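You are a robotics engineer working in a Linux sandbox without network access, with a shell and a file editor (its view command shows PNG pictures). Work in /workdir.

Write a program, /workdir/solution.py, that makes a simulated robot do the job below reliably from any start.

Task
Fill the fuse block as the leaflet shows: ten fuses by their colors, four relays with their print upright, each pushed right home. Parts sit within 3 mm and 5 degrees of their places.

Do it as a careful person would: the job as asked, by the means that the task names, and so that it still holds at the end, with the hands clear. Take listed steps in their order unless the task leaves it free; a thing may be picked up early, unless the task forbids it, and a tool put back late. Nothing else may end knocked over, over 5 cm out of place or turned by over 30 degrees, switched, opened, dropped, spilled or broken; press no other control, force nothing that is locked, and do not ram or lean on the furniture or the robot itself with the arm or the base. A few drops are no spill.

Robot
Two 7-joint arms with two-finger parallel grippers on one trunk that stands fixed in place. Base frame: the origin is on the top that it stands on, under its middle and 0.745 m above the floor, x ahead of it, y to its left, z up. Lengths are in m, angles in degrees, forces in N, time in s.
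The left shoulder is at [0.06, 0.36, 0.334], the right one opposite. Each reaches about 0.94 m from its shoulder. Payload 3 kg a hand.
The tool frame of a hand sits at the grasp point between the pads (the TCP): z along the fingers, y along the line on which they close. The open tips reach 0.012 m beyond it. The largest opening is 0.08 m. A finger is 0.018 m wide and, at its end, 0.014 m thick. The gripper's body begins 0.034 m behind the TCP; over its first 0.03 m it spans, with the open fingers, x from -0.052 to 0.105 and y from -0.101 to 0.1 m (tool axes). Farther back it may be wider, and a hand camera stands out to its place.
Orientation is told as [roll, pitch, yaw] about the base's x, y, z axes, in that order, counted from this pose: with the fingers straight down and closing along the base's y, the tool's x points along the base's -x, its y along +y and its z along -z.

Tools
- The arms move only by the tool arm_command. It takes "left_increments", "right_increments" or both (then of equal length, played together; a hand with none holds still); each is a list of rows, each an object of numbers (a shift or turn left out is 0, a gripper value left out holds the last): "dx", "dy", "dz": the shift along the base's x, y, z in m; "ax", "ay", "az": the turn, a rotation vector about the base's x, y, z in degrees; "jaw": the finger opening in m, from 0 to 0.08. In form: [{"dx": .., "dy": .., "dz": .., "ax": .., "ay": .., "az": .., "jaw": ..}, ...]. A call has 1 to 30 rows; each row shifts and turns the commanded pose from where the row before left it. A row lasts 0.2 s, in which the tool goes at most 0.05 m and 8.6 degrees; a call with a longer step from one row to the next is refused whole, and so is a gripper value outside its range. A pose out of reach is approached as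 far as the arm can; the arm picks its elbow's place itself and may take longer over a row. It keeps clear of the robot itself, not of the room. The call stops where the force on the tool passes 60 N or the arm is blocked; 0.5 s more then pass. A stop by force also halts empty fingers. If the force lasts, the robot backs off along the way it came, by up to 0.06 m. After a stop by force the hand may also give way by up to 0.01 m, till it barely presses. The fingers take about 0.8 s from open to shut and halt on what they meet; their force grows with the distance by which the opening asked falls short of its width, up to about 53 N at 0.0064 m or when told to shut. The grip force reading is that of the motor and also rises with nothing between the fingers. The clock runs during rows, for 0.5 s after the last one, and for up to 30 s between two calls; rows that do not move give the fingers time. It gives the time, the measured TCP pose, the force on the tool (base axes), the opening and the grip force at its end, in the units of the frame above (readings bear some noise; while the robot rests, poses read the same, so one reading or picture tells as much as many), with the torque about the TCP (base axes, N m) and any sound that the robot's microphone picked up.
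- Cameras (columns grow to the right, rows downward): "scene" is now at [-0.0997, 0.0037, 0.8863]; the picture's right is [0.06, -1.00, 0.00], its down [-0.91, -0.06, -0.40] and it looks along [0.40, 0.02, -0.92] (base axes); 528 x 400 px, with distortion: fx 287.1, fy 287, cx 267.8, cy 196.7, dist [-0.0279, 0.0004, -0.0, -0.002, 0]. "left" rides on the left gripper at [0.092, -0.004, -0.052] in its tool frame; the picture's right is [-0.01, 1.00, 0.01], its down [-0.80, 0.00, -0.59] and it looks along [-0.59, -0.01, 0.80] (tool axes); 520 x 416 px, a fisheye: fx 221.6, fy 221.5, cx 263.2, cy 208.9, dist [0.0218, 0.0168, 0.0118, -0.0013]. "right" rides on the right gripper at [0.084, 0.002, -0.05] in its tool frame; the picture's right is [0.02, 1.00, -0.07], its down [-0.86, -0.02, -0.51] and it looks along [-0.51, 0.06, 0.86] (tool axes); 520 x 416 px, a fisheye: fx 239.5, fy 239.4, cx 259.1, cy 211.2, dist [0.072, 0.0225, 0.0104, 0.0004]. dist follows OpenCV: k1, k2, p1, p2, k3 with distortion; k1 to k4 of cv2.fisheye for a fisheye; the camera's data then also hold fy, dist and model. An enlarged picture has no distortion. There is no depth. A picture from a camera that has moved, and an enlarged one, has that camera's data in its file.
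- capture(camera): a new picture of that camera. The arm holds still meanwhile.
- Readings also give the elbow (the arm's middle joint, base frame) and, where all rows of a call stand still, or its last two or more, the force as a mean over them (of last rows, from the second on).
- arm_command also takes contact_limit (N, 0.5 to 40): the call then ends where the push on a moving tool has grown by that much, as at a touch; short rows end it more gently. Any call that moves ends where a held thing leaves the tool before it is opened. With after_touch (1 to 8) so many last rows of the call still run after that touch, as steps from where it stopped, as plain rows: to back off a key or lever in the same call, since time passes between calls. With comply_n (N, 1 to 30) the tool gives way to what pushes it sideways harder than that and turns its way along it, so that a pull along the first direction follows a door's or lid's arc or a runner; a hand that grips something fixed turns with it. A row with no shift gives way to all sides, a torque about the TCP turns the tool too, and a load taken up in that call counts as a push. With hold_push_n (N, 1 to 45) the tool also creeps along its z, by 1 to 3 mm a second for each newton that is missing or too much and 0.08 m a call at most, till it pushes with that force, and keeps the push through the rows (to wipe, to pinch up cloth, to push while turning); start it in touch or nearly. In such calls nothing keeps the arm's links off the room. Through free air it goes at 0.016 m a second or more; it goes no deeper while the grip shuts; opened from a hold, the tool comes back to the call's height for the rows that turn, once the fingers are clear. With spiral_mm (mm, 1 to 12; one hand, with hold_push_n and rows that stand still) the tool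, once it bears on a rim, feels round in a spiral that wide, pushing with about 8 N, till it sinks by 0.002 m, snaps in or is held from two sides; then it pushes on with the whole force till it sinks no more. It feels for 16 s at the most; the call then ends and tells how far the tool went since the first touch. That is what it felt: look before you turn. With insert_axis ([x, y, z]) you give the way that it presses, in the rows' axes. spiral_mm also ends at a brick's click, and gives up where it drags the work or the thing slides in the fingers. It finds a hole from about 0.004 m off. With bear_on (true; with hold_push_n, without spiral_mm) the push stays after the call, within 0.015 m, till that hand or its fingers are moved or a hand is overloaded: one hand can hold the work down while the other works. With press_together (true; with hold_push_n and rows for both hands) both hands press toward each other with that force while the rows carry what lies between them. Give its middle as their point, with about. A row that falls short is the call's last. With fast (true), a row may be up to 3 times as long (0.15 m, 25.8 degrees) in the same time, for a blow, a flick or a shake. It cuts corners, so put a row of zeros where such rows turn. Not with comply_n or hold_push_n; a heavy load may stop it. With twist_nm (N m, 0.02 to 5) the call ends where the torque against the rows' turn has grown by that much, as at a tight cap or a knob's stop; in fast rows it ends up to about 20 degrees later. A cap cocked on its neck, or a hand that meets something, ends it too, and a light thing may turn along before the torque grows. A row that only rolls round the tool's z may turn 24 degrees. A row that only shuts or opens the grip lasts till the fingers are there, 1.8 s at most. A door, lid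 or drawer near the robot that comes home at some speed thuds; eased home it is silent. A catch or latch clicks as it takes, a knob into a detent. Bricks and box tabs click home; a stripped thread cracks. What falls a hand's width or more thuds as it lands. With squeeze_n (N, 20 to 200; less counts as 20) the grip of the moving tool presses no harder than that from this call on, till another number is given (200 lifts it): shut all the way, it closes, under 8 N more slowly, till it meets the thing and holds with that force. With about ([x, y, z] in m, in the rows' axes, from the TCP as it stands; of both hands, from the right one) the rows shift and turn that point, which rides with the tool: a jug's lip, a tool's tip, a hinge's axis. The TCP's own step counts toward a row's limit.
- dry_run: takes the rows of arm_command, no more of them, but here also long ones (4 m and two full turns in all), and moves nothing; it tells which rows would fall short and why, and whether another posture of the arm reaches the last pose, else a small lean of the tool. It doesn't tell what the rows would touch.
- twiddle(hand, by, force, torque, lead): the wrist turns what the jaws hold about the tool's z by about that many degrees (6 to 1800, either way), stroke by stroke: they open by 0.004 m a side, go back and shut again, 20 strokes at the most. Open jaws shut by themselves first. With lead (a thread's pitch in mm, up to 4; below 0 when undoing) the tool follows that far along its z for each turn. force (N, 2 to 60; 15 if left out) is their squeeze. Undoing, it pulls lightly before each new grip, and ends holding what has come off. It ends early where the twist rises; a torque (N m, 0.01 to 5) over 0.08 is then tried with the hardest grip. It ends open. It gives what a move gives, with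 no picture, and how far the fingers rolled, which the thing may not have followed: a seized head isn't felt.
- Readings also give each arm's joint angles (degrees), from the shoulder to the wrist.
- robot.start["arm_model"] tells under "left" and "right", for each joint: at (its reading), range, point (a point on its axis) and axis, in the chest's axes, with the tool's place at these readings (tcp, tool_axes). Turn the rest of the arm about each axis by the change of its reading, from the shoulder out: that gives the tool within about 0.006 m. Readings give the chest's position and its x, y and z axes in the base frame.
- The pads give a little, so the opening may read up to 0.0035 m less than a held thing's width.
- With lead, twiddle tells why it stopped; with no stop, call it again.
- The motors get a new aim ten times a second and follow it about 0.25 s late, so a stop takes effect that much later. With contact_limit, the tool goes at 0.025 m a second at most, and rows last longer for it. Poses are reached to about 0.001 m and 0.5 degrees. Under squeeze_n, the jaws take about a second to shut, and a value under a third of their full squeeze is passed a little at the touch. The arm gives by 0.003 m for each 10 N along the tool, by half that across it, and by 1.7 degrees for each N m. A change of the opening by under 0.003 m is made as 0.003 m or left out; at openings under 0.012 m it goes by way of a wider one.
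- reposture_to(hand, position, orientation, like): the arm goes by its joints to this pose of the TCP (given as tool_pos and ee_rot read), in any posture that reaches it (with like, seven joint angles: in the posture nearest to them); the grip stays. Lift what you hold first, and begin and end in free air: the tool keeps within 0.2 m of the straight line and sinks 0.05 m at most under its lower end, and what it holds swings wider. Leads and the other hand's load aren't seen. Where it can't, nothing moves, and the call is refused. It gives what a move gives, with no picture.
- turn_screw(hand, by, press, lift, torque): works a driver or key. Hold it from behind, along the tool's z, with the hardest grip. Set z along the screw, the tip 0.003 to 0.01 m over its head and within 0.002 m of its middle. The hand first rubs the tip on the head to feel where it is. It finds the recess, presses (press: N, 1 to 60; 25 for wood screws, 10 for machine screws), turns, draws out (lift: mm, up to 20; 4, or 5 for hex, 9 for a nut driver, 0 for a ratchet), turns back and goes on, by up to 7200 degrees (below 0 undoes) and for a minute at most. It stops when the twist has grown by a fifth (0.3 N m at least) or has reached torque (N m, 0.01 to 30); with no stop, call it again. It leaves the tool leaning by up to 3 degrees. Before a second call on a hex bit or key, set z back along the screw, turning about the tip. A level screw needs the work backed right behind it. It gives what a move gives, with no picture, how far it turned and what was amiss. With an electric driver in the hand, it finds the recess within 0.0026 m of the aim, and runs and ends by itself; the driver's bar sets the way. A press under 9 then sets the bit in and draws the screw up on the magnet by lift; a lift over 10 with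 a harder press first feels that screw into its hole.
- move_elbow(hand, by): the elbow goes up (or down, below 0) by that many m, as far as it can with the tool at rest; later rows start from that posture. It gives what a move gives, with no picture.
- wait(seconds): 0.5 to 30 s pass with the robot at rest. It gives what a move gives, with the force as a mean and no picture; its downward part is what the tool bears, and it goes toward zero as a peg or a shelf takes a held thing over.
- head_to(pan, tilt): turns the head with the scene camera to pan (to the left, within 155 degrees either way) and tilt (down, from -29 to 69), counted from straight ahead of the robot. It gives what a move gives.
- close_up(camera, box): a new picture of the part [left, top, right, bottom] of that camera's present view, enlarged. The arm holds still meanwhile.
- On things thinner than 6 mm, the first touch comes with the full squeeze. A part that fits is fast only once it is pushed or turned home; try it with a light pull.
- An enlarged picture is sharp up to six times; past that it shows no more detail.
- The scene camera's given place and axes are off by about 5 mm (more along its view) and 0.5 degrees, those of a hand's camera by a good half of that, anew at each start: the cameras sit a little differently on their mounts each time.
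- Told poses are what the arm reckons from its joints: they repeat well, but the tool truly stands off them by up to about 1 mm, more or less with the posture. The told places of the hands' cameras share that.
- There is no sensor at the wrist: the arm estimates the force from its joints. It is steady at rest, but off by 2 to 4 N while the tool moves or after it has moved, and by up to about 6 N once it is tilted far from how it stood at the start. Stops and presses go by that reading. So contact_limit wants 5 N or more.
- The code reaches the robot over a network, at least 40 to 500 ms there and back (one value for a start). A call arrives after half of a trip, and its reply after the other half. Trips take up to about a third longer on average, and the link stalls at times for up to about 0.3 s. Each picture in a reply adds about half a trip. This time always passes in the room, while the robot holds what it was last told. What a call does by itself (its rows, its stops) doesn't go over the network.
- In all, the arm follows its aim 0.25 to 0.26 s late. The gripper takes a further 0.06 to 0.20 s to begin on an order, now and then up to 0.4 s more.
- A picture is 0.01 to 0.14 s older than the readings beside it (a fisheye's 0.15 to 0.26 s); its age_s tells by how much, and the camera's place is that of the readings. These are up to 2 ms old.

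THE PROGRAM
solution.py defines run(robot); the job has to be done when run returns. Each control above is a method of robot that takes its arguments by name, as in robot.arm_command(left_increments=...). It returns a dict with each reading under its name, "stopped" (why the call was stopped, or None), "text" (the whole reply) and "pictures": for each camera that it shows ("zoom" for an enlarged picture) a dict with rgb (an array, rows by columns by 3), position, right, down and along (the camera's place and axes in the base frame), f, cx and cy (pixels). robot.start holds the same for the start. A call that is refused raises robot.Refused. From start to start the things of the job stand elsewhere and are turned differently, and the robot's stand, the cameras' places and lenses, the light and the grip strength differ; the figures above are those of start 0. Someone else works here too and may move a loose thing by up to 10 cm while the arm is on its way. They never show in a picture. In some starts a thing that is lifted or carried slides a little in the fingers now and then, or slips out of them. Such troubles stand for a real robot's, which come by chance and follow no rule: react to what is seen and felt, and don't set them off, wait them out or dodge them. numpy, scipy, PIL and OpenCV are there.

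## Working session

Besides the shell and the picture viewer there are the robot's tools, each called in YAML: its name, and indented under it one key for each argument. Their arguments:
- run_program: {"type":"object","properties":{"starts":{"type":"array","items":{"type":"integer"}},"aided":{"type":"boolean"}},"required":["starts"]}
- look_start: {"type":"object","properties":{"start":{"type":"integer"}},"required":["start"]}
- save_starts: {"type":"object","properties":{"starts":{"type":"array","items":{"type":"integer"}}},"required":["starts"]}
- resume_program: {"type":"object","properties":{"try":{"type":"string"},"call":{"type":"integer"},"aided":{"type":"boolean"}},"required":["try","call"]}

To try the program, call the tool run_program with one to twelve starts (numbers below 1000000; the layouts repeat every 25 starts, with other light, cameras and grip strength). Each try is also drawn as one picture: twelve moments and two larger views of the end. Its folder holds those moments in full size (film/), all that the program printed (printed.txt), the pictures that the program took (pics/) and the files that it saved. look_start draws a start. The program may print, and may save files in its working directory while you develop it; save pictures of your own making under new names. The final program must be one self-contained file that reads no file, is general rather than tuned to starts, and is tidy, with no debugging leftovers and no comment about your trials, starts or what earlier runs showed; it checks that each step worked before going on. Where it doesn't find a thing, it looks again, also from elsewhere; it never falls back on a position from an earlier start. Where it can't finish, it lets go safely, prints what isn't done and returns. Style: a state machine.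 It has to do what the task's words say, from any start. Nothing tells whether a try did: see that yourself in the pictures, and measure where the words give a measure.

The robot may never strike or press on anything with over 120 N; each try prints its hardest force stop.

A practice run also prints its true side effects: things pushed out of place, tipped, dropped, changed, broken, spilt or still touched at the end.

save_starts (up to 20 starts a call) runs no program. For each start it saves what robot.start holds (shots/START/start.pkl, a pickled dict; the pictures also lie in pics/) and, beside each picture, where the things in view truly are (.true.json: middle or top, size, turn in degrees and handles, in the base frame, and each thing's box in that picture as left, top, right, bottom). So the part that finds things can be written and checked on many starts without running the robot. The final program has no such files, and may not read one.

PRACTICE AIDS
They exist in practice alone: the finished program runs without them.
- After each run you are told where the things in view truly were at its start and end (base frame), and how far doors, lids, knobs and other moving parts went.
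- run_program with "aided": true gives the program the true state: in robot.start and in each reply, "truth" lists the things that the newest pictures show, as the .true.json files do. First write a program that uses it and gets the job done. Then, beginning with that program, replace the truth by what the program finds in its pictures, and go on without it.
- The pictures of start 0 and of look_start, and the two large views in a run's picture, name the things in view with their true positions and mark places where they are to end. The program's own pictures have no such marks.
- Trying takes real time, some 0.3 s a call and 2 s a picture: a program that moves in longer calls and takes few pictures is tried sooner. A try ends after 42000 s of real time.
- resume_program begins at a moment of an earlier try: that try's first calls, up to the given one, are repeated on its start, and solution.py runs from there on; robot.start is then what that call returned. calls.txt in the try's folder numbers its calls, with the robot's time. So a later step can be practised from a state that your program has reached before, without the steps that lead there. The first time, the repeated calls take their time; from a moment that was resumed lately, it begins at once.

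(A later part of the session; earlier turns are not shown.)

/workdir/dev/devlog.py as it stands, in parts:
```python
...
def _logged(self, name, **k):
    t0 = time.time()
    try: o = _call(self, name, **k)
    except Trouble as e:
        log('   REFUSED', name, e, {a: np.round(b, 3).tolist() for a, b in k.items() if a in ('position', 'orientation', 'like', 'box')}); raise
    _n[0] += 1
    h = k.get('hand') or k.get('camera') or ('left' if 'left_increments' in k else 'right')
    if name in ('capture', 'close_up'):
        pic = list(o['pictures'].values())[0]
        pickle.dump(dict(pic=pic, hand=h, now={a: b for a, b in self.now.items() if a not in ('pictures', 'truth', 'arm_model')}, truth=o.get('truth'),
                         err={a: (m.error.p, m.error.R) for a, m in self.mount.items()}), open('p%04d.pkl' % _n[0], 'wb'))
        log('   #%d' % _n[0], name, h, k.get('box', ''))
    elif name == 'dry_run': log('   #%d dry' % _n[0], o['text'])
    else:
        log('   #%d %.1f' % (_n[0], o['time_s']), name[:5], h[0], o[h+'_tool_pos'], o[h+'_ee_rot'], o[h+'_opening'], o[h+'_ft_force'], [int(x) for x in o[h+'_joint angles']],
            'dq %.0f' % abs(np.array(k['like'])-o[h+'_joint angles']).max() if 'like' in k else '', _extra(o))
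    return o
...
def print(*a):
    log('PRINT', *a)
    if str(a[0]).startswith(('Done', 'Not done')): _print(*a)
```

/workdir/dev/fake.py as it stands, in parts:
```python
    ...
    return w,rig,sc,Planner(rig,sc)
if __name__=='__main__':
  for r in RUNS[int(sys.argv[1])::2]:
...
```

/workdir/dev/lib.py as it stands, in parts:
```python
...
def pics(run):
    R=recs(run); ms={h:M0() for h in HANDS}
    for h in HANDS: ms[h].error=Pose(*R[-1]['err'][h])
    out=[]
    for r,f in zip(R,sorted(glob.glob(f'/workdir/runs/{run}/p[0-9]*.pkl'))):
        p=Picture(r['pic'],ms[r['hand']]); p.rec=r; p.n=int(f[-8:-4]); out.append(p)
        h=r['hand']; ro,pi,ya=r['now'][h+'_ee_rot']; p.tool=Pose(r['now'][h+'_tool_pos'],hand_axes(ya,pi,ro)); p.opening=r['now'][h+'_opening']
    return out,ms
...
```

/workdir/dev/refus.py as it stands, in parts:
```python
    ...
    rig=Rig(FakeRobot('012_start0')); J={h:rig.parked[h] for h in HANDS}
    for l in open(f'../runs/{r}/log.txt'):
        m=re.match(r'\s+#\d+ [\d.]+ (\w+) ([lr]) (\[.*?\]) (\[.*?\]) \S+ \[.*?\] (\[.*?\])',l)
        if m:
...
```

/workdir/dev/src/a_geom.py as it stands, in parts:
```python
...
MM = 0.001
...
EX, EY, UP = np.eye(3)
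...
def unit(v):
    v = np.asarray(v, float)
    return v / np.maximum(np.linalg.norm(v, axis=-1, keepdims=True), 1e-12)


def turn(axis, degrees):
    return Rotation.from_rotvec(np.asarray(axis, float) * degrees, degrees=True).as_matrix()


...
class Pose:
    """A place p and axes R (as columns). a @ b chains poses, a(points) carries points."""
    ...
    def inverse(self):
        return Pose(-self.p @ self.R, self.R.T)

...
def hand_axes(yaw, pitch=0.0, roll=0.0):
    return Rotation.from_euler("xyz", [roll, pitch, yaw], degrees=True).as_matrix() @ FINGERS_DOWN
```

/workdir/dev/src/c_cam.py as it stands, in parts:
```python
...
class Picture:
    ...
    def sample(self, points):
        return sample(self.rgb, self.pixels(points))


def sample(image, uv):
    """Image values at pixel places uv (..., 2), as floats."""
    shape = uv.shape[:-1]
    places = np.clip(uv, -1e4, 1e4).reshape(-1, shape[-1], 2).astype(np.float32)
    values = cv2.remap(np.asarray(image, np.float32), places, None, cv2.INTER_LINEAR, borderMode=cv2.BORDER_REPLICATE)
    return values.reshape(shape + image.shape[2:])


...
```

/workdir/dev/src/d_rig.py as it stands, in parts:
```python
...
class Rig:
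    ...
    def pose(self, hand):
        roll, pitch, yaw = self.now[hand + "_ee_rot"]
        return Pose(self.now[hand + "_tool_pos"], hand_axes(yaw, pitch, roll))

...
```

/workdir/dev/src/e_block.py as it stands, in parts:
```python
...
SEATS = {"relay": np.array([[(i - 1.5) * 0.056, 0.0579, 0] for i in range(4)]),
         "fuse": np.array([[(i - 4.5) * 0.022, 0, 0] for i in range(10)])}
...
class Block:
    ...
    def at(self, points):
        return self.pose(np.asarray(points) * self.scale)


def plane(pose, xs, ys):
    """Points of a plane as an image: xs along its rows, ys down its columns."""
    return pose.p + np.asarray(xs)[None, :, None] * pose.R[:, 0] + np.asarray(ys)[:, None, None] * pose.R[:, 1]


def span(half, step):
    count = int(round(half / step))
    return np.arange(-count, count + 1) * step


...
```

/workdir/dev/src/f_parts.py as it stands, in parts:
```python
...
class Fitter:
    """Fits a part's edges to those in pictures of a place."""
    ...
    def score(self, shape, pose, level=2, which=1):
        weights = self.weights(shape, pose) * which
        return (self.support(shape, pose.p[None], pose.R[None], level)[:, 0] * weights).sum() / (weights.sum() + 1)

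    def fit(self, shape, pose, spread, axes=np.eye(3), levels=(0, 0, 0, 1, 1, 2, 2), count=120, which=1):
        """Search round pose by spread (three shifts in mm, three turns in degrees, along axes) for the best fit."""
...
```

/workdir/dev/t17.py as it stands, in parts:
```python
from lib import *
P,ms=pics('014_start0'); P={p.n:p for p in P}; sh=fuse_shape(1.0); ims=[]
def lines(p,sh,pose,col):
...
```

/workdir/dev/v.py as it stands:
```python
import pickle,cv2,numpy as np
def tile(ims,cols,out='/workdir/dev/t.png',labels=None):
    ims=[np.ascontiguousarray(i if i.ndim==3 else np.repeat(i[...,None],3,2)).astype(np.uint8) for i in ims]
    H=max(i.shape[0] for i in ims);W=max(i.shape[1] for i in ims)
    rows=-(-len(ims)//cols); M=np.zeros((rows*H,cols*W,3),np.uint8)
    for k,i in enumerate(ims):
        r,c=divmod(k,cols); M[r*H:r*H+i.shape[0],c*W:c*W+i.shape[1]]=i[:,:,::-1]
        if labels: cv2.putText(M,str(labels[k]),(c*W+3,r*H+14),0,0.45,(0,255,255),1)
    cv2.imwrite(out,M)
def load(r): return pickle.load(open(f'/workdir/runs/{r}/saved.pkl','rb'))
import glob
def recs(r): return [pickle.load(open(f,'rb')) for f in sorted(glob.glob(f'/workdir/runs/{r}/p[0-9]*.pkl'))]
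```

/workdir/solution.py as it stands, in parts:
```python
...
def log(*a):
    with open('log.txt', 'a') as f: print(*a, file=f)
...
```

View /workdir/dev/t.png

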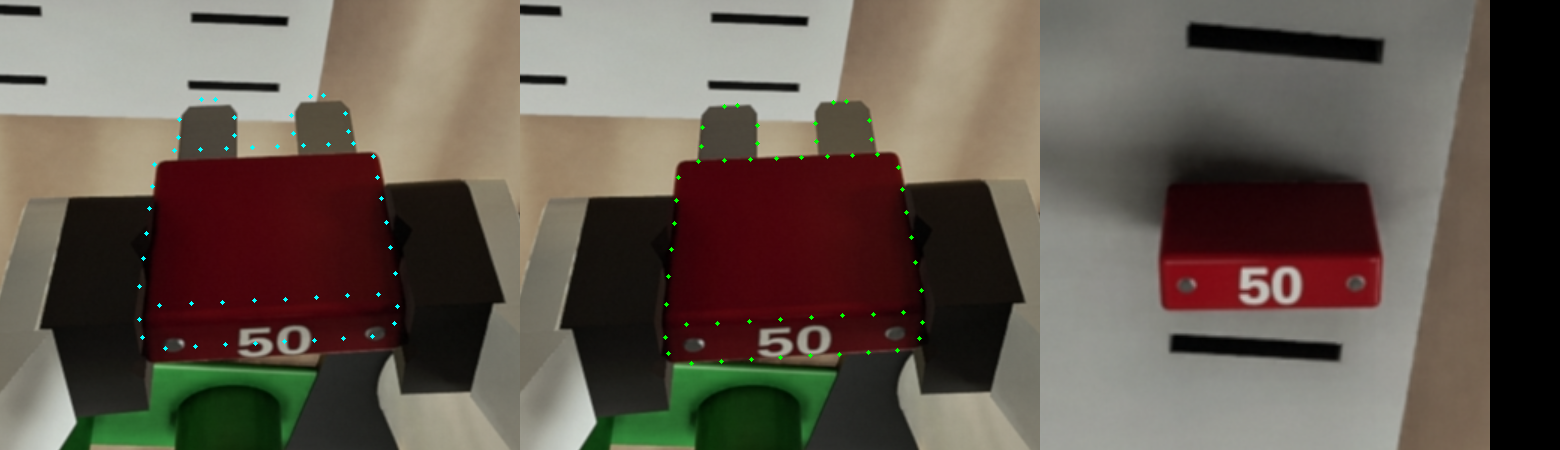

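```bash
cd /workdir/dev; cat > ins.py <<'E'
from lib import *
import re
def inserts(r):
    P,ms=pics(r); P={p.n:p for p in P}; L=open(f'../runs/{r}/log.txt').read().split('\n'); out=[]
    for i,l in enumerate(L):
        if l.startswith('CAL'): m=re.match(r'CAL \d+ \[(.*?)\] (\S+) (\S+)',l); bp=np.array(m[1].split(),float); sc=float(m[3])
        if l.startswith('== INSERT'): kind,num=l.split()[2:4]
        if 'close_up' in l: n=int(l.split()[0][1:])
        if l.startswith('INSERTED True'):
            m=re.match(r'\s+#\d+ [\d.]+ (\w+) ([lr]) (\[.*?\]) (\[.*?\])',L[i+1]); ro,pi,ya=eval(m[4]); tool=Pose(eval(m[3]),hand_axes(ya,pi,ro))
            out.append(dict(kind=kind,num=int(num)-1,pic=P[n],tool=tool,bp=bp,sc=sc,h=m[2]))
    return out
if __name__=='__main__':
  ims=[]
  for r,yaw in (('014_start0',7.0),('014_start7',-4.2)):
    for d in inserts(r):
        sh=(fuse_shape if d['kind']=='fuse' else relay_shape)(d['sc']); b=Block(Pose(d['bp'],turn(UP,yaw-90)),d['sc']); p=d['pic']
        home=Pose(b.at(SEATS[d['kind']][d['num']])+sh.half[2]*UP,b.pose.R); g=p.tool@d['tool'].inverse()@home
        f=Fitter([p],g.p,0.05); q=max((f.fit(sh,g,(2,.5,2,.6,4,.6),p.tool.R,count=300) for _ in range(3)),key=lambda q:f.score(sh,q))
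        ray=unit(g.p-p.pose.p); e=(q.p-g.p)/MM
        print(d['kind'],d['h'],'ray %.1f perp %.1f y %.1f'%(e@ray,e@np.cross(p.tool.R[:,1],ray),e@p.tool.R[:,1]),'pitch in tool %.1f'%np.degrees(q.R[:,2]@p.tool.R[:,0]),'%.2f'%f.score(sh,q))
        if d['kind']=='fuse': ims.append(p.sample(plane(Pose(q.p+np.sign(q.R[:,0]@-ray)*q.R[:,0]*sh.half[0],q.R[:,[1,2,0]]),span(.02,.0001),-span(.025,.0001))))
  tile([(255*(i/255)**.6) for i in ims[::5]],4)
E
python ins.py
```

```text
relay l ray -0.3 perp -0.2 y -0.3 pitch in tool -1.3 0.54
relay l ray -0.2 perp 0.1 y -0.2 pitch in tool -0.1 0.67
relay l ray -1.5 perp -0.7 y -0.2 pitch in tool -1.2 0.58
relay l ray -1.5 perp -2.4 y -0.2 pitch in tool -1.0 0.55
fuse l ray 2.2 perp 0.1 y 0.2 pitch in tool -2.9 0.72
fuse r ray 2.8 perp -0.3 y 0.9 pitch in tool -3.2 0.80
fuse l ray 1.7 perp 0.4 y 0.2 pitch in tool -3.3 0.71
fuse l ray 2.8 perp 0.2 y 0.6 pitch in tool -3.5 0.66
fuse l ray 2.4 perp 0.4 y 0.5 pitch in tool 8.6 0.69
fuse l ray 2.7 perp 0.4 y 0.8 pitch in tool -2.8 0.70
fuse l ray 1.6 perp 0.3 y -0.2 pitch in tool -2.9 0.71
fuse r ray 3.4 perp -0.3 y 0.3 pitch in tool -2.6 0.74
fuse l ray 2.2 perp -0.2 y 0.4 pitch in tool -2.8 0.68
fuse l ray 2.9 perp 0.5 y 0.5 pitch in tool -2.3 0.66
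relay l ray 0.3 perp 0.1 y 0.0 pitch in tool -1.1 0.79
relay l ray 0.4 perp 0.2 y -0.2 pitch in tool -1.3 0.73
relay l ray 0.4 perp 0.5 y 0.0 pitch in tool -9.0 0.68
fuse r ray 4.4 perp -0.5 y -0.4 pitch in tool -2.6 0.71
fuse l ray 2.4 perp 0.7 y 0.0 pitch in tool -0.1 0.85
fuse l ray 4.2 perp -0.1 y 0.5 pitch in tool -1.7 0.87
fuse l ray 3.4 perp 0.6 y -0.1 pitch in tool -3.1 0.79
fuse l ray 2.4 perp 0.8 y 0.1 pitch in tool -3.5 0.81
fuse l ray 3.5 perp 0.9 y 0.0 pitch in tool -2.4 0.86
fuse l ray 2.6 perp 0.6 y -0.2 pitch in tool -2.7 0.78
fuse r ray 3.6 perp -0.4 y -0.6 pitch in tool -4.0 0.66
fuse l ray 4.1 perp 0.9 y 0.1 pitch in tool -3.2 0.77
```

View /workdir/dev/t.png

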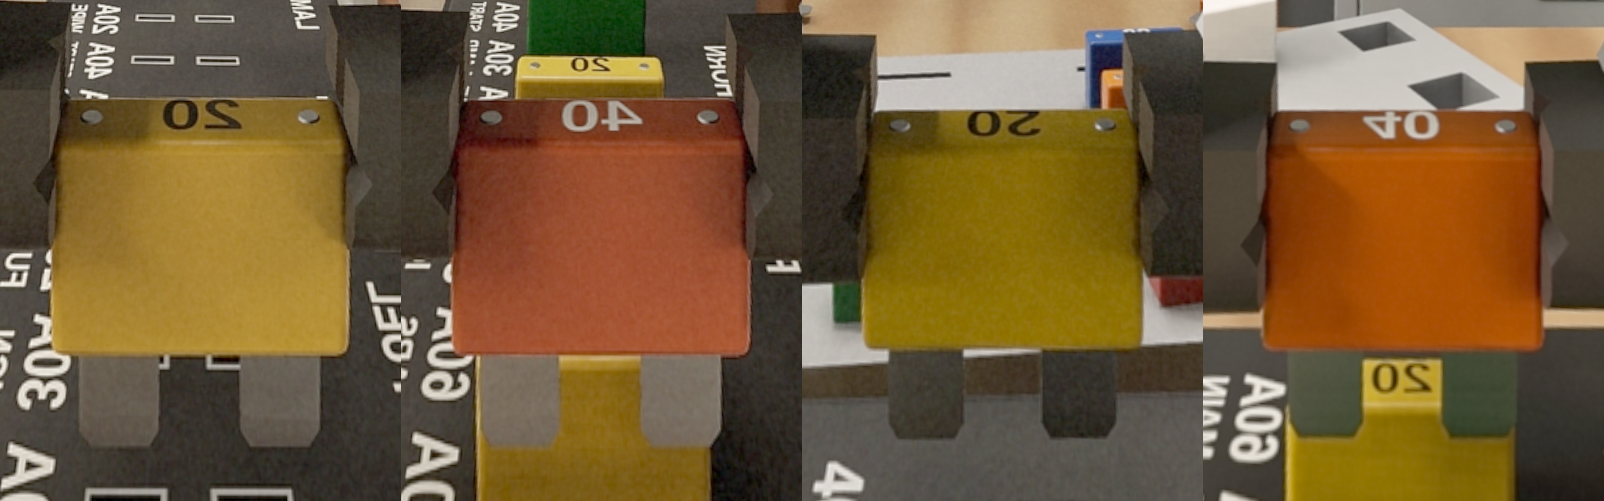

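```bash
cd /workdir/dev; wc -l src/*.py; cat build.sh devlog.py
```

```text
   74 src/a_geom.py
  160 src/b_arm.py
   60 src/c_cam.py
  204 src/d_rig.py
  201 src/e_block.py
  218 src/f_parts.py
  121 src/g_scene.py
  300 src/h_plan.py
  148 src/i_eyes.py
  369 src/j_job.py
 1855 total
#!/bin/sh
# dev build (with logging) or "final"
cd /workdir/dev
if [ "$1" = final ]; then cat src/*.py | grep -v '# DEV$' > ../solution.py; else cat src/*.py devlog.py $1 > ../solution.py; fi
python -m py_compile ../solution.py


# ---- DEV ONLY
import pickle, time, traceback
_lf = []
def log(*a):
    with open('log.txt', 'a') as f: print(*a, file=f)
def _extra(o): return ' | '.join(l.replace('; the commanded pose is now the measured one','').replace('the force on the tool changed by as much as was asked','TOUCH').replace('(the readings are from after the stop)','').replace('tool went since the first touch','went') for l in o['text'].split('\n') if not l.startswith(('left_','right_','left joints','right joints','chest','head','time','stops so far')))
_call = Rig.call
_n = [0]
SAVED = {}
def _logged(self, name, **k):
    t0 = time.time()
    try: o = _call(self, name, **k)
    except Trouble as e:
        log('   REFUSED', name, e, {a: np.round(b, 3).tolist() for a, b in k.items() if a in ('position', 'orientation', 'like', 'box')}); raise
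    _n[0] += 1
    h = k.get('hand') or k.get('camera') or ('left' if 'left_increments' in k else 'right')
    if name in ('capture', 'close_up'):
        pic = list(o['pictures'].values())[0]
        pickle.dump(dict(pic=pic, hand=h, now={a: b for a, b in self.now.items() if a not in ('pictures', 'truth', 'arm_model')}, truth=o.get('truth'),
                         err={a: (m.error.p, m.error.R) for a, m in self.mount.items()}), open('p%04d.pkl' % _n[0], 'wb'))
        log('   #%d' % _n[0], name, h, k.get('box', ''))
    elif name == 'dry_run': log('   #%d dry' % _n[0], o['text'])
    else:
        log('   #%d %.1f' % (_n[0], o['time_s']), name[:5], h[0], o[h+'_tool_pos'], o[h+'_ee_rot'], o[h+'_opening'], o[h+'_ft_force'], [int(x) for x in o[h+'_joint angles']],
            'dq %.0f' % abs(np.array(k['like'])-o[h+'_joint angles']).max() if 'like' in k else '', _extra(o))
    return o
Rig.call = _logged
_print = print
def print(*a):
    log('PRINT', *a)
    if str(a[0]).startswith(('Done', 'Not done')): _print(*a)
```

```bash
cd /workdir/dev; cat src/a_geom.py src/b_arm.py src/c_cam.py
```

```text
import itertools
from contextlib import suppress
from dataclasses import dataclass, replace
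from enum import Enum, auto

import cv2
import numpy as np
from scipy import ndimage
from scipy.optimize import least_squares, linear_sum_assignment
from scipy.spatial.transform import Rotation

MM = 0.001
HANDS = ("left", "right")
OTHER = {"left": "right", "right": "left"}
SIDE = {"left": 1.0, "right": -1.0}
EX, EY, UP = np.eye(3)
FINGERS_DOWN = np.diag([-1.0, 1.0, -1.0])


# ---------------------------------------------------------------- geometry

def unit(v):
    v = np.asarray(v, float)
    return v / np.maximum(np.linalg.norm(v, axis=-1, keepdims=True), 1e-12)


def turn(axis, degrees):
    return Rotation.from_rotvec(np.asarray(axis, float) * degrees, degrees=True).as_matrix()


def rotvec(R):
    return Rotation.from_matrix(R).as_rotvec(degrees=True)


def heading(v):
    return float(np.degrees(np.arctan2(v[1], v[0])))


def grid(*axes):
    return np.stack(np.meshgrid(*axes, indexing="ij"), -1).reshape(-1, len(axes)).astype(float)


class Pose:
    """A place p and axes R (as columns). a @ b chains poses, a(points) carries points."""

    def __init__(self, p=(0, 0, 0), R=None):
        self.p = np.array(p, float)
        self.R = np.eye(3) if R is None else np.array(R, float)

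    def __matmul__(self, other):
        return Pose(self(other.p), self.R @ other.R)

    def __call__(self, points):
        return np.asarray(points, float) @ self.R.T + self.p

    def inverse(self):
        return Pose(-self.p @ self.R, self.R.T)

    def shifted(self, by):
        return Pose(self.p + by, self.R)

    def backed(self, by):
        return self.shifted(-by * self.R[:, 2])

    def toward(self, other, share):
        return Pose(self.p + share * (other.p - self.p), turn(rotvec(other.R @ self.R.T), share) @ self.R)

    def gap(self, other):
        """Distance in metres and angle in degrees to another pose."""
        return np.linalg.norm(other.p - self.p), np.linalg.norm(rotvec(other.R @ self.R.T))


def hand_axes(yaw, pitch=0.0, roll=0.0):
    return Rotation.from_euler("xyz", [roll, pitch, yaw], degrees=True).as_matrix() @ FINGERS_DOWN


# ---------------------------------------------------------------- model of an arm

class Chain:
    """Kinematics of one arm, and balls that cover its links."""

    def __init__(self, model, chest):
        self.at = np.array(model["at"], float)
        self.low, self.high = np.array(model["range"], float).T
        self.point = chest(model["point"])
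        self.axis = unit(model["axis"]) @ chest.R.T
        axes = Rotation.from_matrix(np.array(model["tool_axes"]).T).as_matrix()
        self.tool = chest @ Pose(model["tcp"], axes)
        self.skew = np.cross(np.eye(3)[None], self.axis[:, None])
        self.link, self.centre, self.radius = (np.array(column) for column in zip(*self._balls()))

    def _balls(self):
        P, A = self.point, self.axis
        upper = unit(P[2] - P[1])
        fore = A[4] * np.sign(A[4] @ (P[4] - P[3]))
        for z in np.arange(0.03, P[0][2] - 0.03, 0.04):
            yield 0, [P[0][0], P[0][1], z], 0.075 if z < 0.05 else 0.064
        for s in (-0.065, 0.0, 0.065):
            yield 2, P[1] + s * A[1], 0.066
        for s in (0.07, 0.13, 0.19, 0.25):
            yield 3, P[1] + s * upper, 0.066
        for s in (-0.055, 0.0, 0.055):
            yield 4, P[3] + s * A[3], 0.062
        for s in (0.32, 0.27, 0.22):
            yield 5, P[4] - s * fore, 0.062
        for s, out in ((0.16, 0.05), (0.11, 0.07), (0.055, 0.075), (0.0, 0.075)):
            yield 5, P[4] - s * fore + out * A[5], 0.05
        yield 6, P[4], 0.056
        for z in (-0.24, -0.2, -0.16, -0.125):
            yield 7, self.tool([0, 0, z]), 0.048
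        for y, z in itertools.product(np.linspace(-0.08, 0.08, 7), (-0.054, -0.085, -0.115)):
            yield 7, self.tool([0, y, z]), 0.026
        for x, z, r in ((0.094, -0.067, 0.022), (0.06, -0.08, 0.015), (-0.036, -0.062, 0.024)):
            yield 7, self.tool([x, 0, z]), r
        for y, z in itertools.product((-0.032, 0.0, 0.032), (-0.022, 0.0)):
            yield 7, self.tool([0, y, z]), 0.014

    def _links(self, q):
        """Each link's turn and shift away from the model's posture, for postures q (n, 7)."""
        angle = np.radians(q - self.at)[..., None, None]
        local = np.eye(3) + np.sin(angle) * self.skew + (1 - np.cos(angle)) * (self.skew @ self.skew)
        R = np.empty((len(q), 8, 3, 3))
        t = np.zeros((len(q), 8, 3))
        R[:, 0] = np.eye(3)
        for j in range(7):
            R[:, j + 1] = R[:, j] @ local[:, j]
            t[:, j + 1] = t[:, j] + (R[:, j] - R[:, j + 1]) @ self.point[j]
        return R, t

    def tools(self, q):
        R, t = self._links(np.atleast_2d(q))
        return R[:, 7] @ self.tool.p + t[:, 7], R[:, 7] @ self.tool.R

    def balls(self, q):
        R, t = self._links(np.atleast_2d(q))
        return np.einsum("nbij,bj->nbi", R[:, self.link], self.centre) + t[:, self.link]

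    def solve(self, p, R, q, steps=45):
        """Move postures q till the tool is at places p with axes R. Returns them and which got there."""
        q = np.array(q, float)
        low, high = self.low + JOINT_MARGIN[0], self.high - JOINT_MARGIN[1]
        for step in range(steps + 1):
            turns, shifts = self._links(q)
            tip = turns[:, 7] @ self.tool.p + shifts[:, 7]
            twist = Rotation.from_matrix(R @ (turns[:, 7] @ self.tool.R).transpose(0, 2, 1)).as_rotvec()
            miss = np.hstack([p - tip, 0.25 * twist])
            if step == steps:
                return q, np.linalg.norm(miss, axis=1) < 0.5 * MM
            axis = np.einsum("njab,jb->nja", turns[:, :7], self.axis)
            point = np.einsum("njab,jb->nja", turns[:, :7], self.point) + shifts[:, :7]
            J = np.concatenate([np.cross(axis, tip[:, None] - point), 0.25 * axis], -1)
            ease = np.clip(low + 20 - q, 0, None) - np.clip(q - high + 20, 0, None)
            ease = np.radians(ease) * (0.2 if step < steps - 6 else 0.0)
            free = J * np.clip(np.minimum(q - low, high - q) / 8, 0.02, 1)[..., None]
            rest = miss - np.einsum("nja,nj->na", J, ease)
            pull = np.linalg.solve(J.transpose(0, 2, 1) @ free + 2e-5 * np.eye(6), rest[..., None])
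            dq = np.degrees((free @ pull)[..., 0] + ease)
            q = np.clip(q + dq * np.minimum(1, 20 / (abs(dq).max(1, keepdims=True) + 1e-9)), low, high)

    def seeds(self, p):
        """Postures with the elbow and the wrist turned various ways, roughly facing p."""
        sense = np.sign(self.axis[0][2])
        facing = self.at[0] + sense * (heading(p - self.point[0]) - heading(self.axis[1]) + 90)
        return np.array([[facing + swing, lean, -swing, 130, 0, 50, roll]
                         for swing, lean in ((0, 0), (55, -25), (-55, -25), (55, 25), (-55, 25), (110, -25), (-110, -25))
                         for roll in (-150, -45, 60)])

    def own_gap(self, balls):
        """Least distance between links of this arm that can meet."""
        gaps = [ball_gap(balls[:, a], self.radius[a], balls[:, b], self.radius[b])
                for a, b in ((self.link <= 2, self.link >= 6), (self.link == 3, self.link == 7),
                             (self.link == 0, self.link == 5))]
        return np.min(gaps, 0)


JOINT_MARGIN = np.array([[6, 6, 6, 34, 6, 30, 8], [6, 6, 6, 3, 6, 8, 8]], float)


def ball_gap(a, ra, b, rb):
    square = (a ** 2).sum(-1)[..., None] + (b ** 2).sum(-1)[..., None, :] - 2 * a @ np.swapaxes(b, -1, -2)
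    return (np.sqrt(np.maximum(square, 0)) - ra[:, None] - rb).min((-1, -2))


@dataclass
class Box:
    pose: Pose
    half: np.ndarray

    def distance(self, points):
        out = abs(self.pose.inverse()(points)) - self.half
        return np.linalg.norm(np.maximum(out, 0), axis=-1) + np.minimum(out.max(-1), 0)

    def hides(self, points, eye):
        """Whether the box lies between each point and the eye."""
        start = self.pose.inverse()(points)
        ray = self.pose.inverse()(eye) - start + 1e-12
        ends = np.array([(-self.half - start) / ray, (self.half - start) / ray])
        return np.maximum(ends.min(0).max(-1), 0) < np.minimum(ends.max(0).min(-1), 1)

    def corners(self):
        return self.pose(grid(*[(-1, 1)] * 3) * self.half)


def box_gaps(poses, pieces, boxes):
    """For a body made of boxes (pieces), at each of some poses: at least this far it is from the other boxes."""
    R = np.array([pose.R for pose in poses])
    middles = np.array([pose([piece.pose.p for piece in pieces]) for pose in poses])
    halves = np.array([piece.half for piece in pieces])
    gaps = np.full(len(poses), 0.05)
    for box in boxes:
        near = np.flatnonzero((box.distance(middles) - np.linalg.norm(halves, axis=1)).min(1) < gaps)
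        own = R[near].transpose(0, 2, 1)
        crossed = unit(np.cross(own[:, :, None], box.pose.R.T) + 1e-9).reshape(-1, 9, 3)
        axes = np.hstack([own, np.broadcast_to(box.pose.R.T, own.shape), crossed])
        apart = abs(axes @ (middles[near] - box.pose.p).transpose(0, 2, 1))
        apart -= abs(axes @ R[near]) @ halves.T + abs(axes @ box.pose.R) @ box.half[:, None]
        gaps[near] = np.minimum(gaps[near], apart.max(1).min(1))
    return gaps


# The camera mast with its foot, and the feet of the arms with their plates.
TRUNK = [Box(Pose([-0.02, 0, 0.06]), np.array([0.085, 0.03, 0.07])),
         *(Box(Pose([0, 0, 0.03], turn(UP, yaw)), np.array([0.052, 0.021, 0.05])) for yaw in (0, 45, 90, 135)),
         Box(Pose([-0.06, 0, 0.55], turn(EY, -8)), np.array([0.03, 0.02, 0.45])),
         *(Box(Pose([0.0, y, 0.02]), np.array([0.1, 0.095, 0.04])) for y in (0.36, -0.36)),
         *(Box(Pose([0.03, y, -0.02]), np.array([0.125, 0.092, 0.02])) for y in (0.36, -0.36))]


class Trouble(Exception):
    """A step did not work out."""


class NoWay(Trouble):
    """A move can't be made, and wasn't."""


# ---------------------------------------------------------------- pictures

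class Picture:
    """A hand camera's picture. Its place follows the present calibration of that camera."""

    def __init__(self, data, mount):
        self.rgb = data.get("rgb")
        self.f = np.array([data["f"], data.get("fy", data["f"])], float)
        self.c = np.array([data["cx"], data["cy"]], float)
        self.k = np.array(data["dist"], float) if data.get("model") == "fisheye" else None
        axes = np.stack([data["right"], data["down"], data["along"]], 1)
        self.told = Pose(data["position"], Rotation.from_matrix(axes).as_matrix())
        self.mount = mount

    @property
    def pose(self):
        return self.told @ self.mount.error

    def pixels(self, points, pose=None):
        pose = pose or self.pose
        q = (np.asarray(points, float) - pose.p) @ pose.R
        if self.k is None:
            return self.f * q[..., :2] / np.maximum(q[..., 2:], 1e-4) + self.c
        r = np.maximum(np.hypot(q[..., 0], q[..., 1]), 1e-9)
        angle = np.arctan2(r, q[..., 2])
        bent = angle * np.polyval(np.r_[self.k[::-1], 1], np.minimum(angle, 1.4) ** 2)
        return self.f * q[..., :2] * (bent / r)[..., None] + self.c

    def shows(self, points, border=2):
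        uv = self.pixels(points)
        return ((uv >= border) & (uv <= np.array(self.rgb.shape[1::-1]) - 1 - border)).all(-1)

    def sample(self, points):
        return sample(self.rgb, self.pixels(points))


def sample(image, uv):
    """Image values at pixel places uv (..., 2), as floats."""
    shape = uv.shape[:-1]
    places = np.clip(uv, -1e4, 1e4).reshape(-1, shape[-1], 2).astype(np.float32)
    values = cv2.remap(np.asarray(image, np.float32), places, None, cv2.INTER_LINEAR, borderMode=cv2.BORDER_REPLICATE)
    return values.reshape(shape + image.shape[2:])


class Mount:
    """How a camera sits on its hand: as told, and the error that calibration has found."""

    def __init__(self, data, tool):
        self.error, self.white = Pose(), np.ones(3)
        self.lens = Picture(data, self)
        self.told = tool.inverse() @ self.lens.told

    def tool_for(self, eye, target, yaw):
        """The tool's pose that puts the camera at eye, looking at target."""
        along = unit(np.subtract(target, eye))
        right = turn(UP, yaw) @ EY
        right = unit(right - along * (along @ right))
        return Pose(eye, np.stack([right, np.cross(along, right), along], 1)) @ self.told.inverse()
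```

```bash
cd /workdir/dev; cat src/d_rig.py
```

```text
# ---------------------------------------------------------------- the robot

PARKED = {hand: Pose([0.3, 0.62 * SIDE[hand], 0.36], hand_axes(0)) for hand in HANDS}


class Rig:
    """Moves the arms clear of each other and of the known obstacles, and takes pictures."""

    def __init__(self, robot):
        self.robot = robot
        self.now = start = robot.start
        chest = Pose(start["chest position"], np.array(start["chest axes"]).T)
        self.chain = {h: Chain(start["arm_model"][h], chest) for h in HANDS}
        self.mount = {h: Mount(start["pictures"][h], self.pose(h)) for h in HANDS}
        self.aim = {h: self.pose(h) for h in HANDS}
        self.obstacles = list(TRUNK)
        self.floor = 0.1
        self.random = np.random.default_rng(0)
        self.parked = {h: self.postures(h, [[PARKED[h]]])[0][1] for h in HANDS}

    def call(self, name, **arguments):
        try:
            reply = getattr(self.robot, name)(**arguments)
        except self.robot.Refused as refusal:
            raise NoWay(f"{name} was refused: {refusal}") from refusal
        if "left_tool_pos" in reply:
            self.now = reply
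        return reply

    def pose(self, hand):
        roll, pitch, yaw = self.now[hand + "_ee_rot"]
        return Pose(self.now[hand + "_tool_pos"], hand_axes(yaw, pitch, roll))

    def joints(self, hand):
        return np.array(self.now[hand + "_joint angles"], float)

    def opening(self, hand):
        return self.now[hand + "_opening"]

    def capture(self, hand):
        return Picture(self.call("capture", camera=hand)["pictures"][hand], self.mount[hand])

    def zoom(self, hand, points):
        """An enlarged picture that holds these points."""
        mount = self.mount[hand]
        size = np.array(mount.lens.rgb.shape[1::-1])
        uv = mount.lens.pixels(points, self.pose(hand) @ mount.told @ mount.error)
        low = np.clip(uv.min(0), 0, size - 24)
        high = np.clip(uv.max(0), low + 24, size)
        reply = self.call("close_up", camera=hand, box=[int(v) for v in (*low, *high)])
        return Picture(reply["pictures"]["zoom"], mount)

    def rows(self, hand, target, step, jaw=None):
        start = self.aim[hand]
        distance, angle = start.gap(target)
        count = int(np.clip(np.ceil(max(distance / step, angle / 7)), 1, 30))
        change = np.r_[target.p - start.p, rotvec(target.R @ start.R.T)] / count
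        row = dict(zip(("dx", "dy", "dz", "ax", "ay", "az"), change.tolist()))
        if jaw is not None:
            row["jaw"] = float(jaw)
        return [row] * count

    def slide(self, hand, target, step=0.03, jaw=None, **options):
        """Move the tool in a straight line, by step a row."""
        reply = self.call("arm_command", **{hand + "_increments": self.rows(hand, target, step, jaw)}, **options)
        distance, angle = self.pose(hand).gap(target)
        arrived = not reply["stopped"] and "hold_push_n" not in options and distance < 4 * MM and angle < 2
        self.aim[hand] = target if arrived else self.pose(hand)
        return arrived

    def move(self, hand, target, step=0.03, jaw=None):
        if not self.slide(hand, target, step, jaw):
            raise Trouble(f"the {hand} hand fell short: {self.now['stopped']}")

    def jaw(self, hand, width):
        self.call("arm_command", **{hand + "_increments": [{"jaw": float(width)}, {}]})

    def push(self, hand):
        """Press straight down, firmly."""
        self.call("arm_command", **{hand + "_increments": [{}] * 12}, hold_push_n=45, insert_axis=[0, 0, -1])
        self.aim[hand] = self.pose(hand)

    def snapped(self):
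        """Whether a part was heard going home in the last move."""
        return any(line.startswith("heard") and ("snap" in line or "click" in line) for line in self.now["text"].splitlines())

    def clearance(self, hand, q, floor, other=None, travelling=True):
        """For postures q: the least distance to the obstacles, the other arm and, for the hand, the height floor.

        When it isn't travelling, the gripper may be near things: the planner checks that with a finer model."""
        chain, mate = self.chain[hand], self.chain[OTHER[hand]]
        balls = chain.balls(q)
        moving = chain.link >= 3
        coarse = moving & (travelling | (chain.radius > 0.04))
        mate_balls = mate.balls(self.joints(OTHER[hand]) if other is None else other)
        mate_radius = mate.radius + (0.04 if travelling else 0.015) * (mate.link <= 2)
        lowest = np.where(chain.link == 7, floor, max(floor, self.floor - 0.04)) + chain.radius
        gaps = [chain.own_gap(balls), ball_gap(balls[:, moving], chain.radius[moving], mate_balls, mate_radius),
                (balls[:, moving, 2] - lowest[moving]).min(1)]
        gaps += [(box.distance(balls[:, coarse]) - chain.radius[coarse]).min(1) for box in self.obstacles]
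        return np.min(gaps, 0)

    def postures(self, hand, routes, other=None, floor=-1.0):
        """For each route (a few poses in a row) the cost and the best posture at its first pose; cost inf if none."""
        chain = self.chain[hand]
        seeds = np.array([np.vstack([self.joints(hand), chain.seeds(route[-1].p)]) for route in routes])
        owner = np.repeat(np.arange(len(routes)), seeds.shape[1])
        q = seeds.reshape(-1, 7)
        cost = np.zeros(len(q))
        for leg in range(-1, -len(routes[0]) - 1, -1):
            before = q
            q, good = chain.solve(np.array([r[leg].p for r in routes])[owner],
                                  np.array([r[leg].R for r in routes])[owner], q, 45 if leg == -1 else 14)
            good &= (q[:, 3] < 160) | (q[:, 2] > -60)
            if leg < -1:
                good &= abs(q - before).max(1) < 60
            q, owner, cost = q[good], owner[good], cost[good]
            if not len(q):
                break
            gap = self.clearance(hand, q, floor, other, travelling=leg == -len(routes[0]))
            room = np.minimum(q - chain.low - JOINT_MARGIN[0], chain.high - JOINT_MARGIN[1] - q)
            strain = (np.clip(1 - room / 20, 0, 1) ** 2).sum(1) + 2 * np.clip(1 - gap / 0.04, 0, 1) ** 2
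            cost = np.maximum(cost, np.where(gap > 0.008, strain, np.inf))
        cost = cost + (q[:, 2] / 110) ** 2 + (q[:, 4] / 170) ** 2 + abs(q - self.joints(hand)).max(1, initial=0) / 400
        best = [(np.inf, None)] * len(routes)
        for index in np.argsort(-cost):
            if np.isfinite(cost[index]):
                best[owner[index]] = (float(cost[index]), q[index])
        return best

    def path(self, hand, goal):
        """Postures from the present one to goal, with clear straight lines between them."""
        chain, start = self.chain[hand], self.joints(hand)
        ends = np.minimum(self.clearance(hand, np.array([start, goal]), self.floor - 0.015), 0.015) - 0.003

        def clear(way):
            q = np.vstack([np.linspace(a, b, int(abs(b - a).max() / 2.5) + 2) for a, b in zip(way, way[1:])])
            need = np.minimum(ends[0] + abs(q - start).max(1) / 4000, ends[1] + abs(q - goal).max(1) / 4000)
            return (self.clearance(hand, q, self.floor - 0.015) > np.minimum(need, 0.012)).all()

        if clear([start, goal]):
            return [start, goal]
        for spread, shares in itertools.product((8, 16, 30, 50), ([0.5], [0.2, 0.8])):
            middle = start + np.array(shares)[:, None] * (goal - start)
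            vias = np.clip(middle + self.random.normal(0, spread, (150, len(shares), 7)),
                           chain.low + JOINT_MARGIN[0], chain.high - JOINT_MARGIN[1])
            gap = self.clearance(hand, vias.reshape(-1, 7), self.floor).reshape(150, -1).min(1)
            for index in np.argsort(-gap)[:25]:
                if gap[index] > 0.012 and clear([start, *vias[index], goal]):
                    return [start, *vias[index], goal]
        raise NoWay(f"the {hand} arm has no clear way")

    def legs(self, hand, a, b):
        """Split the line from posture a to b till the tool's way is nearly straight. Returns the ends."""
        tips, _ = self.chain[hand].tools(np.linspace(a, b, 11))
        bulge = np.linalg.norm(tips - np.linspace(tips[0], tips[-1], 11), axis=1).max()
        if bulge < 0.12 and tips[:, 2].min() > min(tips[0, 2], tips[-1, 2]) - 0.03:
            return [b]
        return self.legs(hand, a, (a + b) / 2) + self.legs(hand, (a + b) / 2, b)

    def travel(self, hand, target, posture=None):
        """Go to a pose through free air, by the joints."""
        if posture is None:
            posture = self.postures(hand, [[target]])[0][1]
        if posture is None:
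            raise NoWay(f"the {hand} arm can't reach its place")
        way = self.path(hand, posture)
        stops = [q for a, b in zip(way, way[1:]) for q in self.legs(hand, a, b)]
        poses = [Pose(p, R) for p, R in zip(*self.chain[hand].tools(np.array(stops)))][:-1] + [target]
        for q, pose in zip(stops, poses):
            angles = Rotation.from_matrix(pose.R @ FINGERS_DOWN).as_euler("xyz", degrees=True)
            reply = self.call("reposture_to", hand=hand, position=pose.p.tolist(), orientation=angles.tolist(),
                              like=q.tolist())
            distance, angle = self.pose(hand).gap(pose)
            if reply["stopped"] or distance > 6 * MM or angle > 3:
                self.aim[hand] = self.pose(hand)
                raise Trouble(f"the {hand} arm stopped on its way: {reply['stopped']}")
            self.aim[hand] = pose

    def park(self, hand):
        if self.pose(hand).gap(PARKED[hand])[0] > 0.01:
            self.travel(hand, PARKED[hand], self.parked[hand])

    def view(self, hand, eye, target, yaw):
        """Bring a hand's camera to eye, or as near as the arm allows, and point it at target."""
        home = unit((self.chain[hand].point[0] - eye) * [1, 1, 0])
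        options = grid((0, 1, 2, 3, 4, -1, -2), (0, 1, 2), (0, 1, -1))
        poses = [self.mount[hand].tool_for(eye + 0.06 * (back * home + rise * UP), target, yaw + 25 * twist)
                 for back, rise, twist in options]
        detour = abs(options).sum(1)
        order, choices = np.argsort(detour, kind="stable"), []
        for batch, enough in zip(np.split(order, [1, 6, 18]), (1.5, 2.5, 3.5, np.inf)):
            found = self.postures(hand, [[poses[i]] for i in batch], floor=self.floor - 0.03)
            choices += [(cost + detour[i], i, posture) for i, (cost, posture) in zip(batch, found)]
            choices.sort(key=lambda choice: choice[0])
            while choices and choices[0][0] < enough:
                _, index, posture = choices.pop(0)
                try:
                    return self.travel(hand, poses[index], posture)
                except NoWay:
                    pass
        raise NoWay(f"the {hand} camera can't get a view")
```

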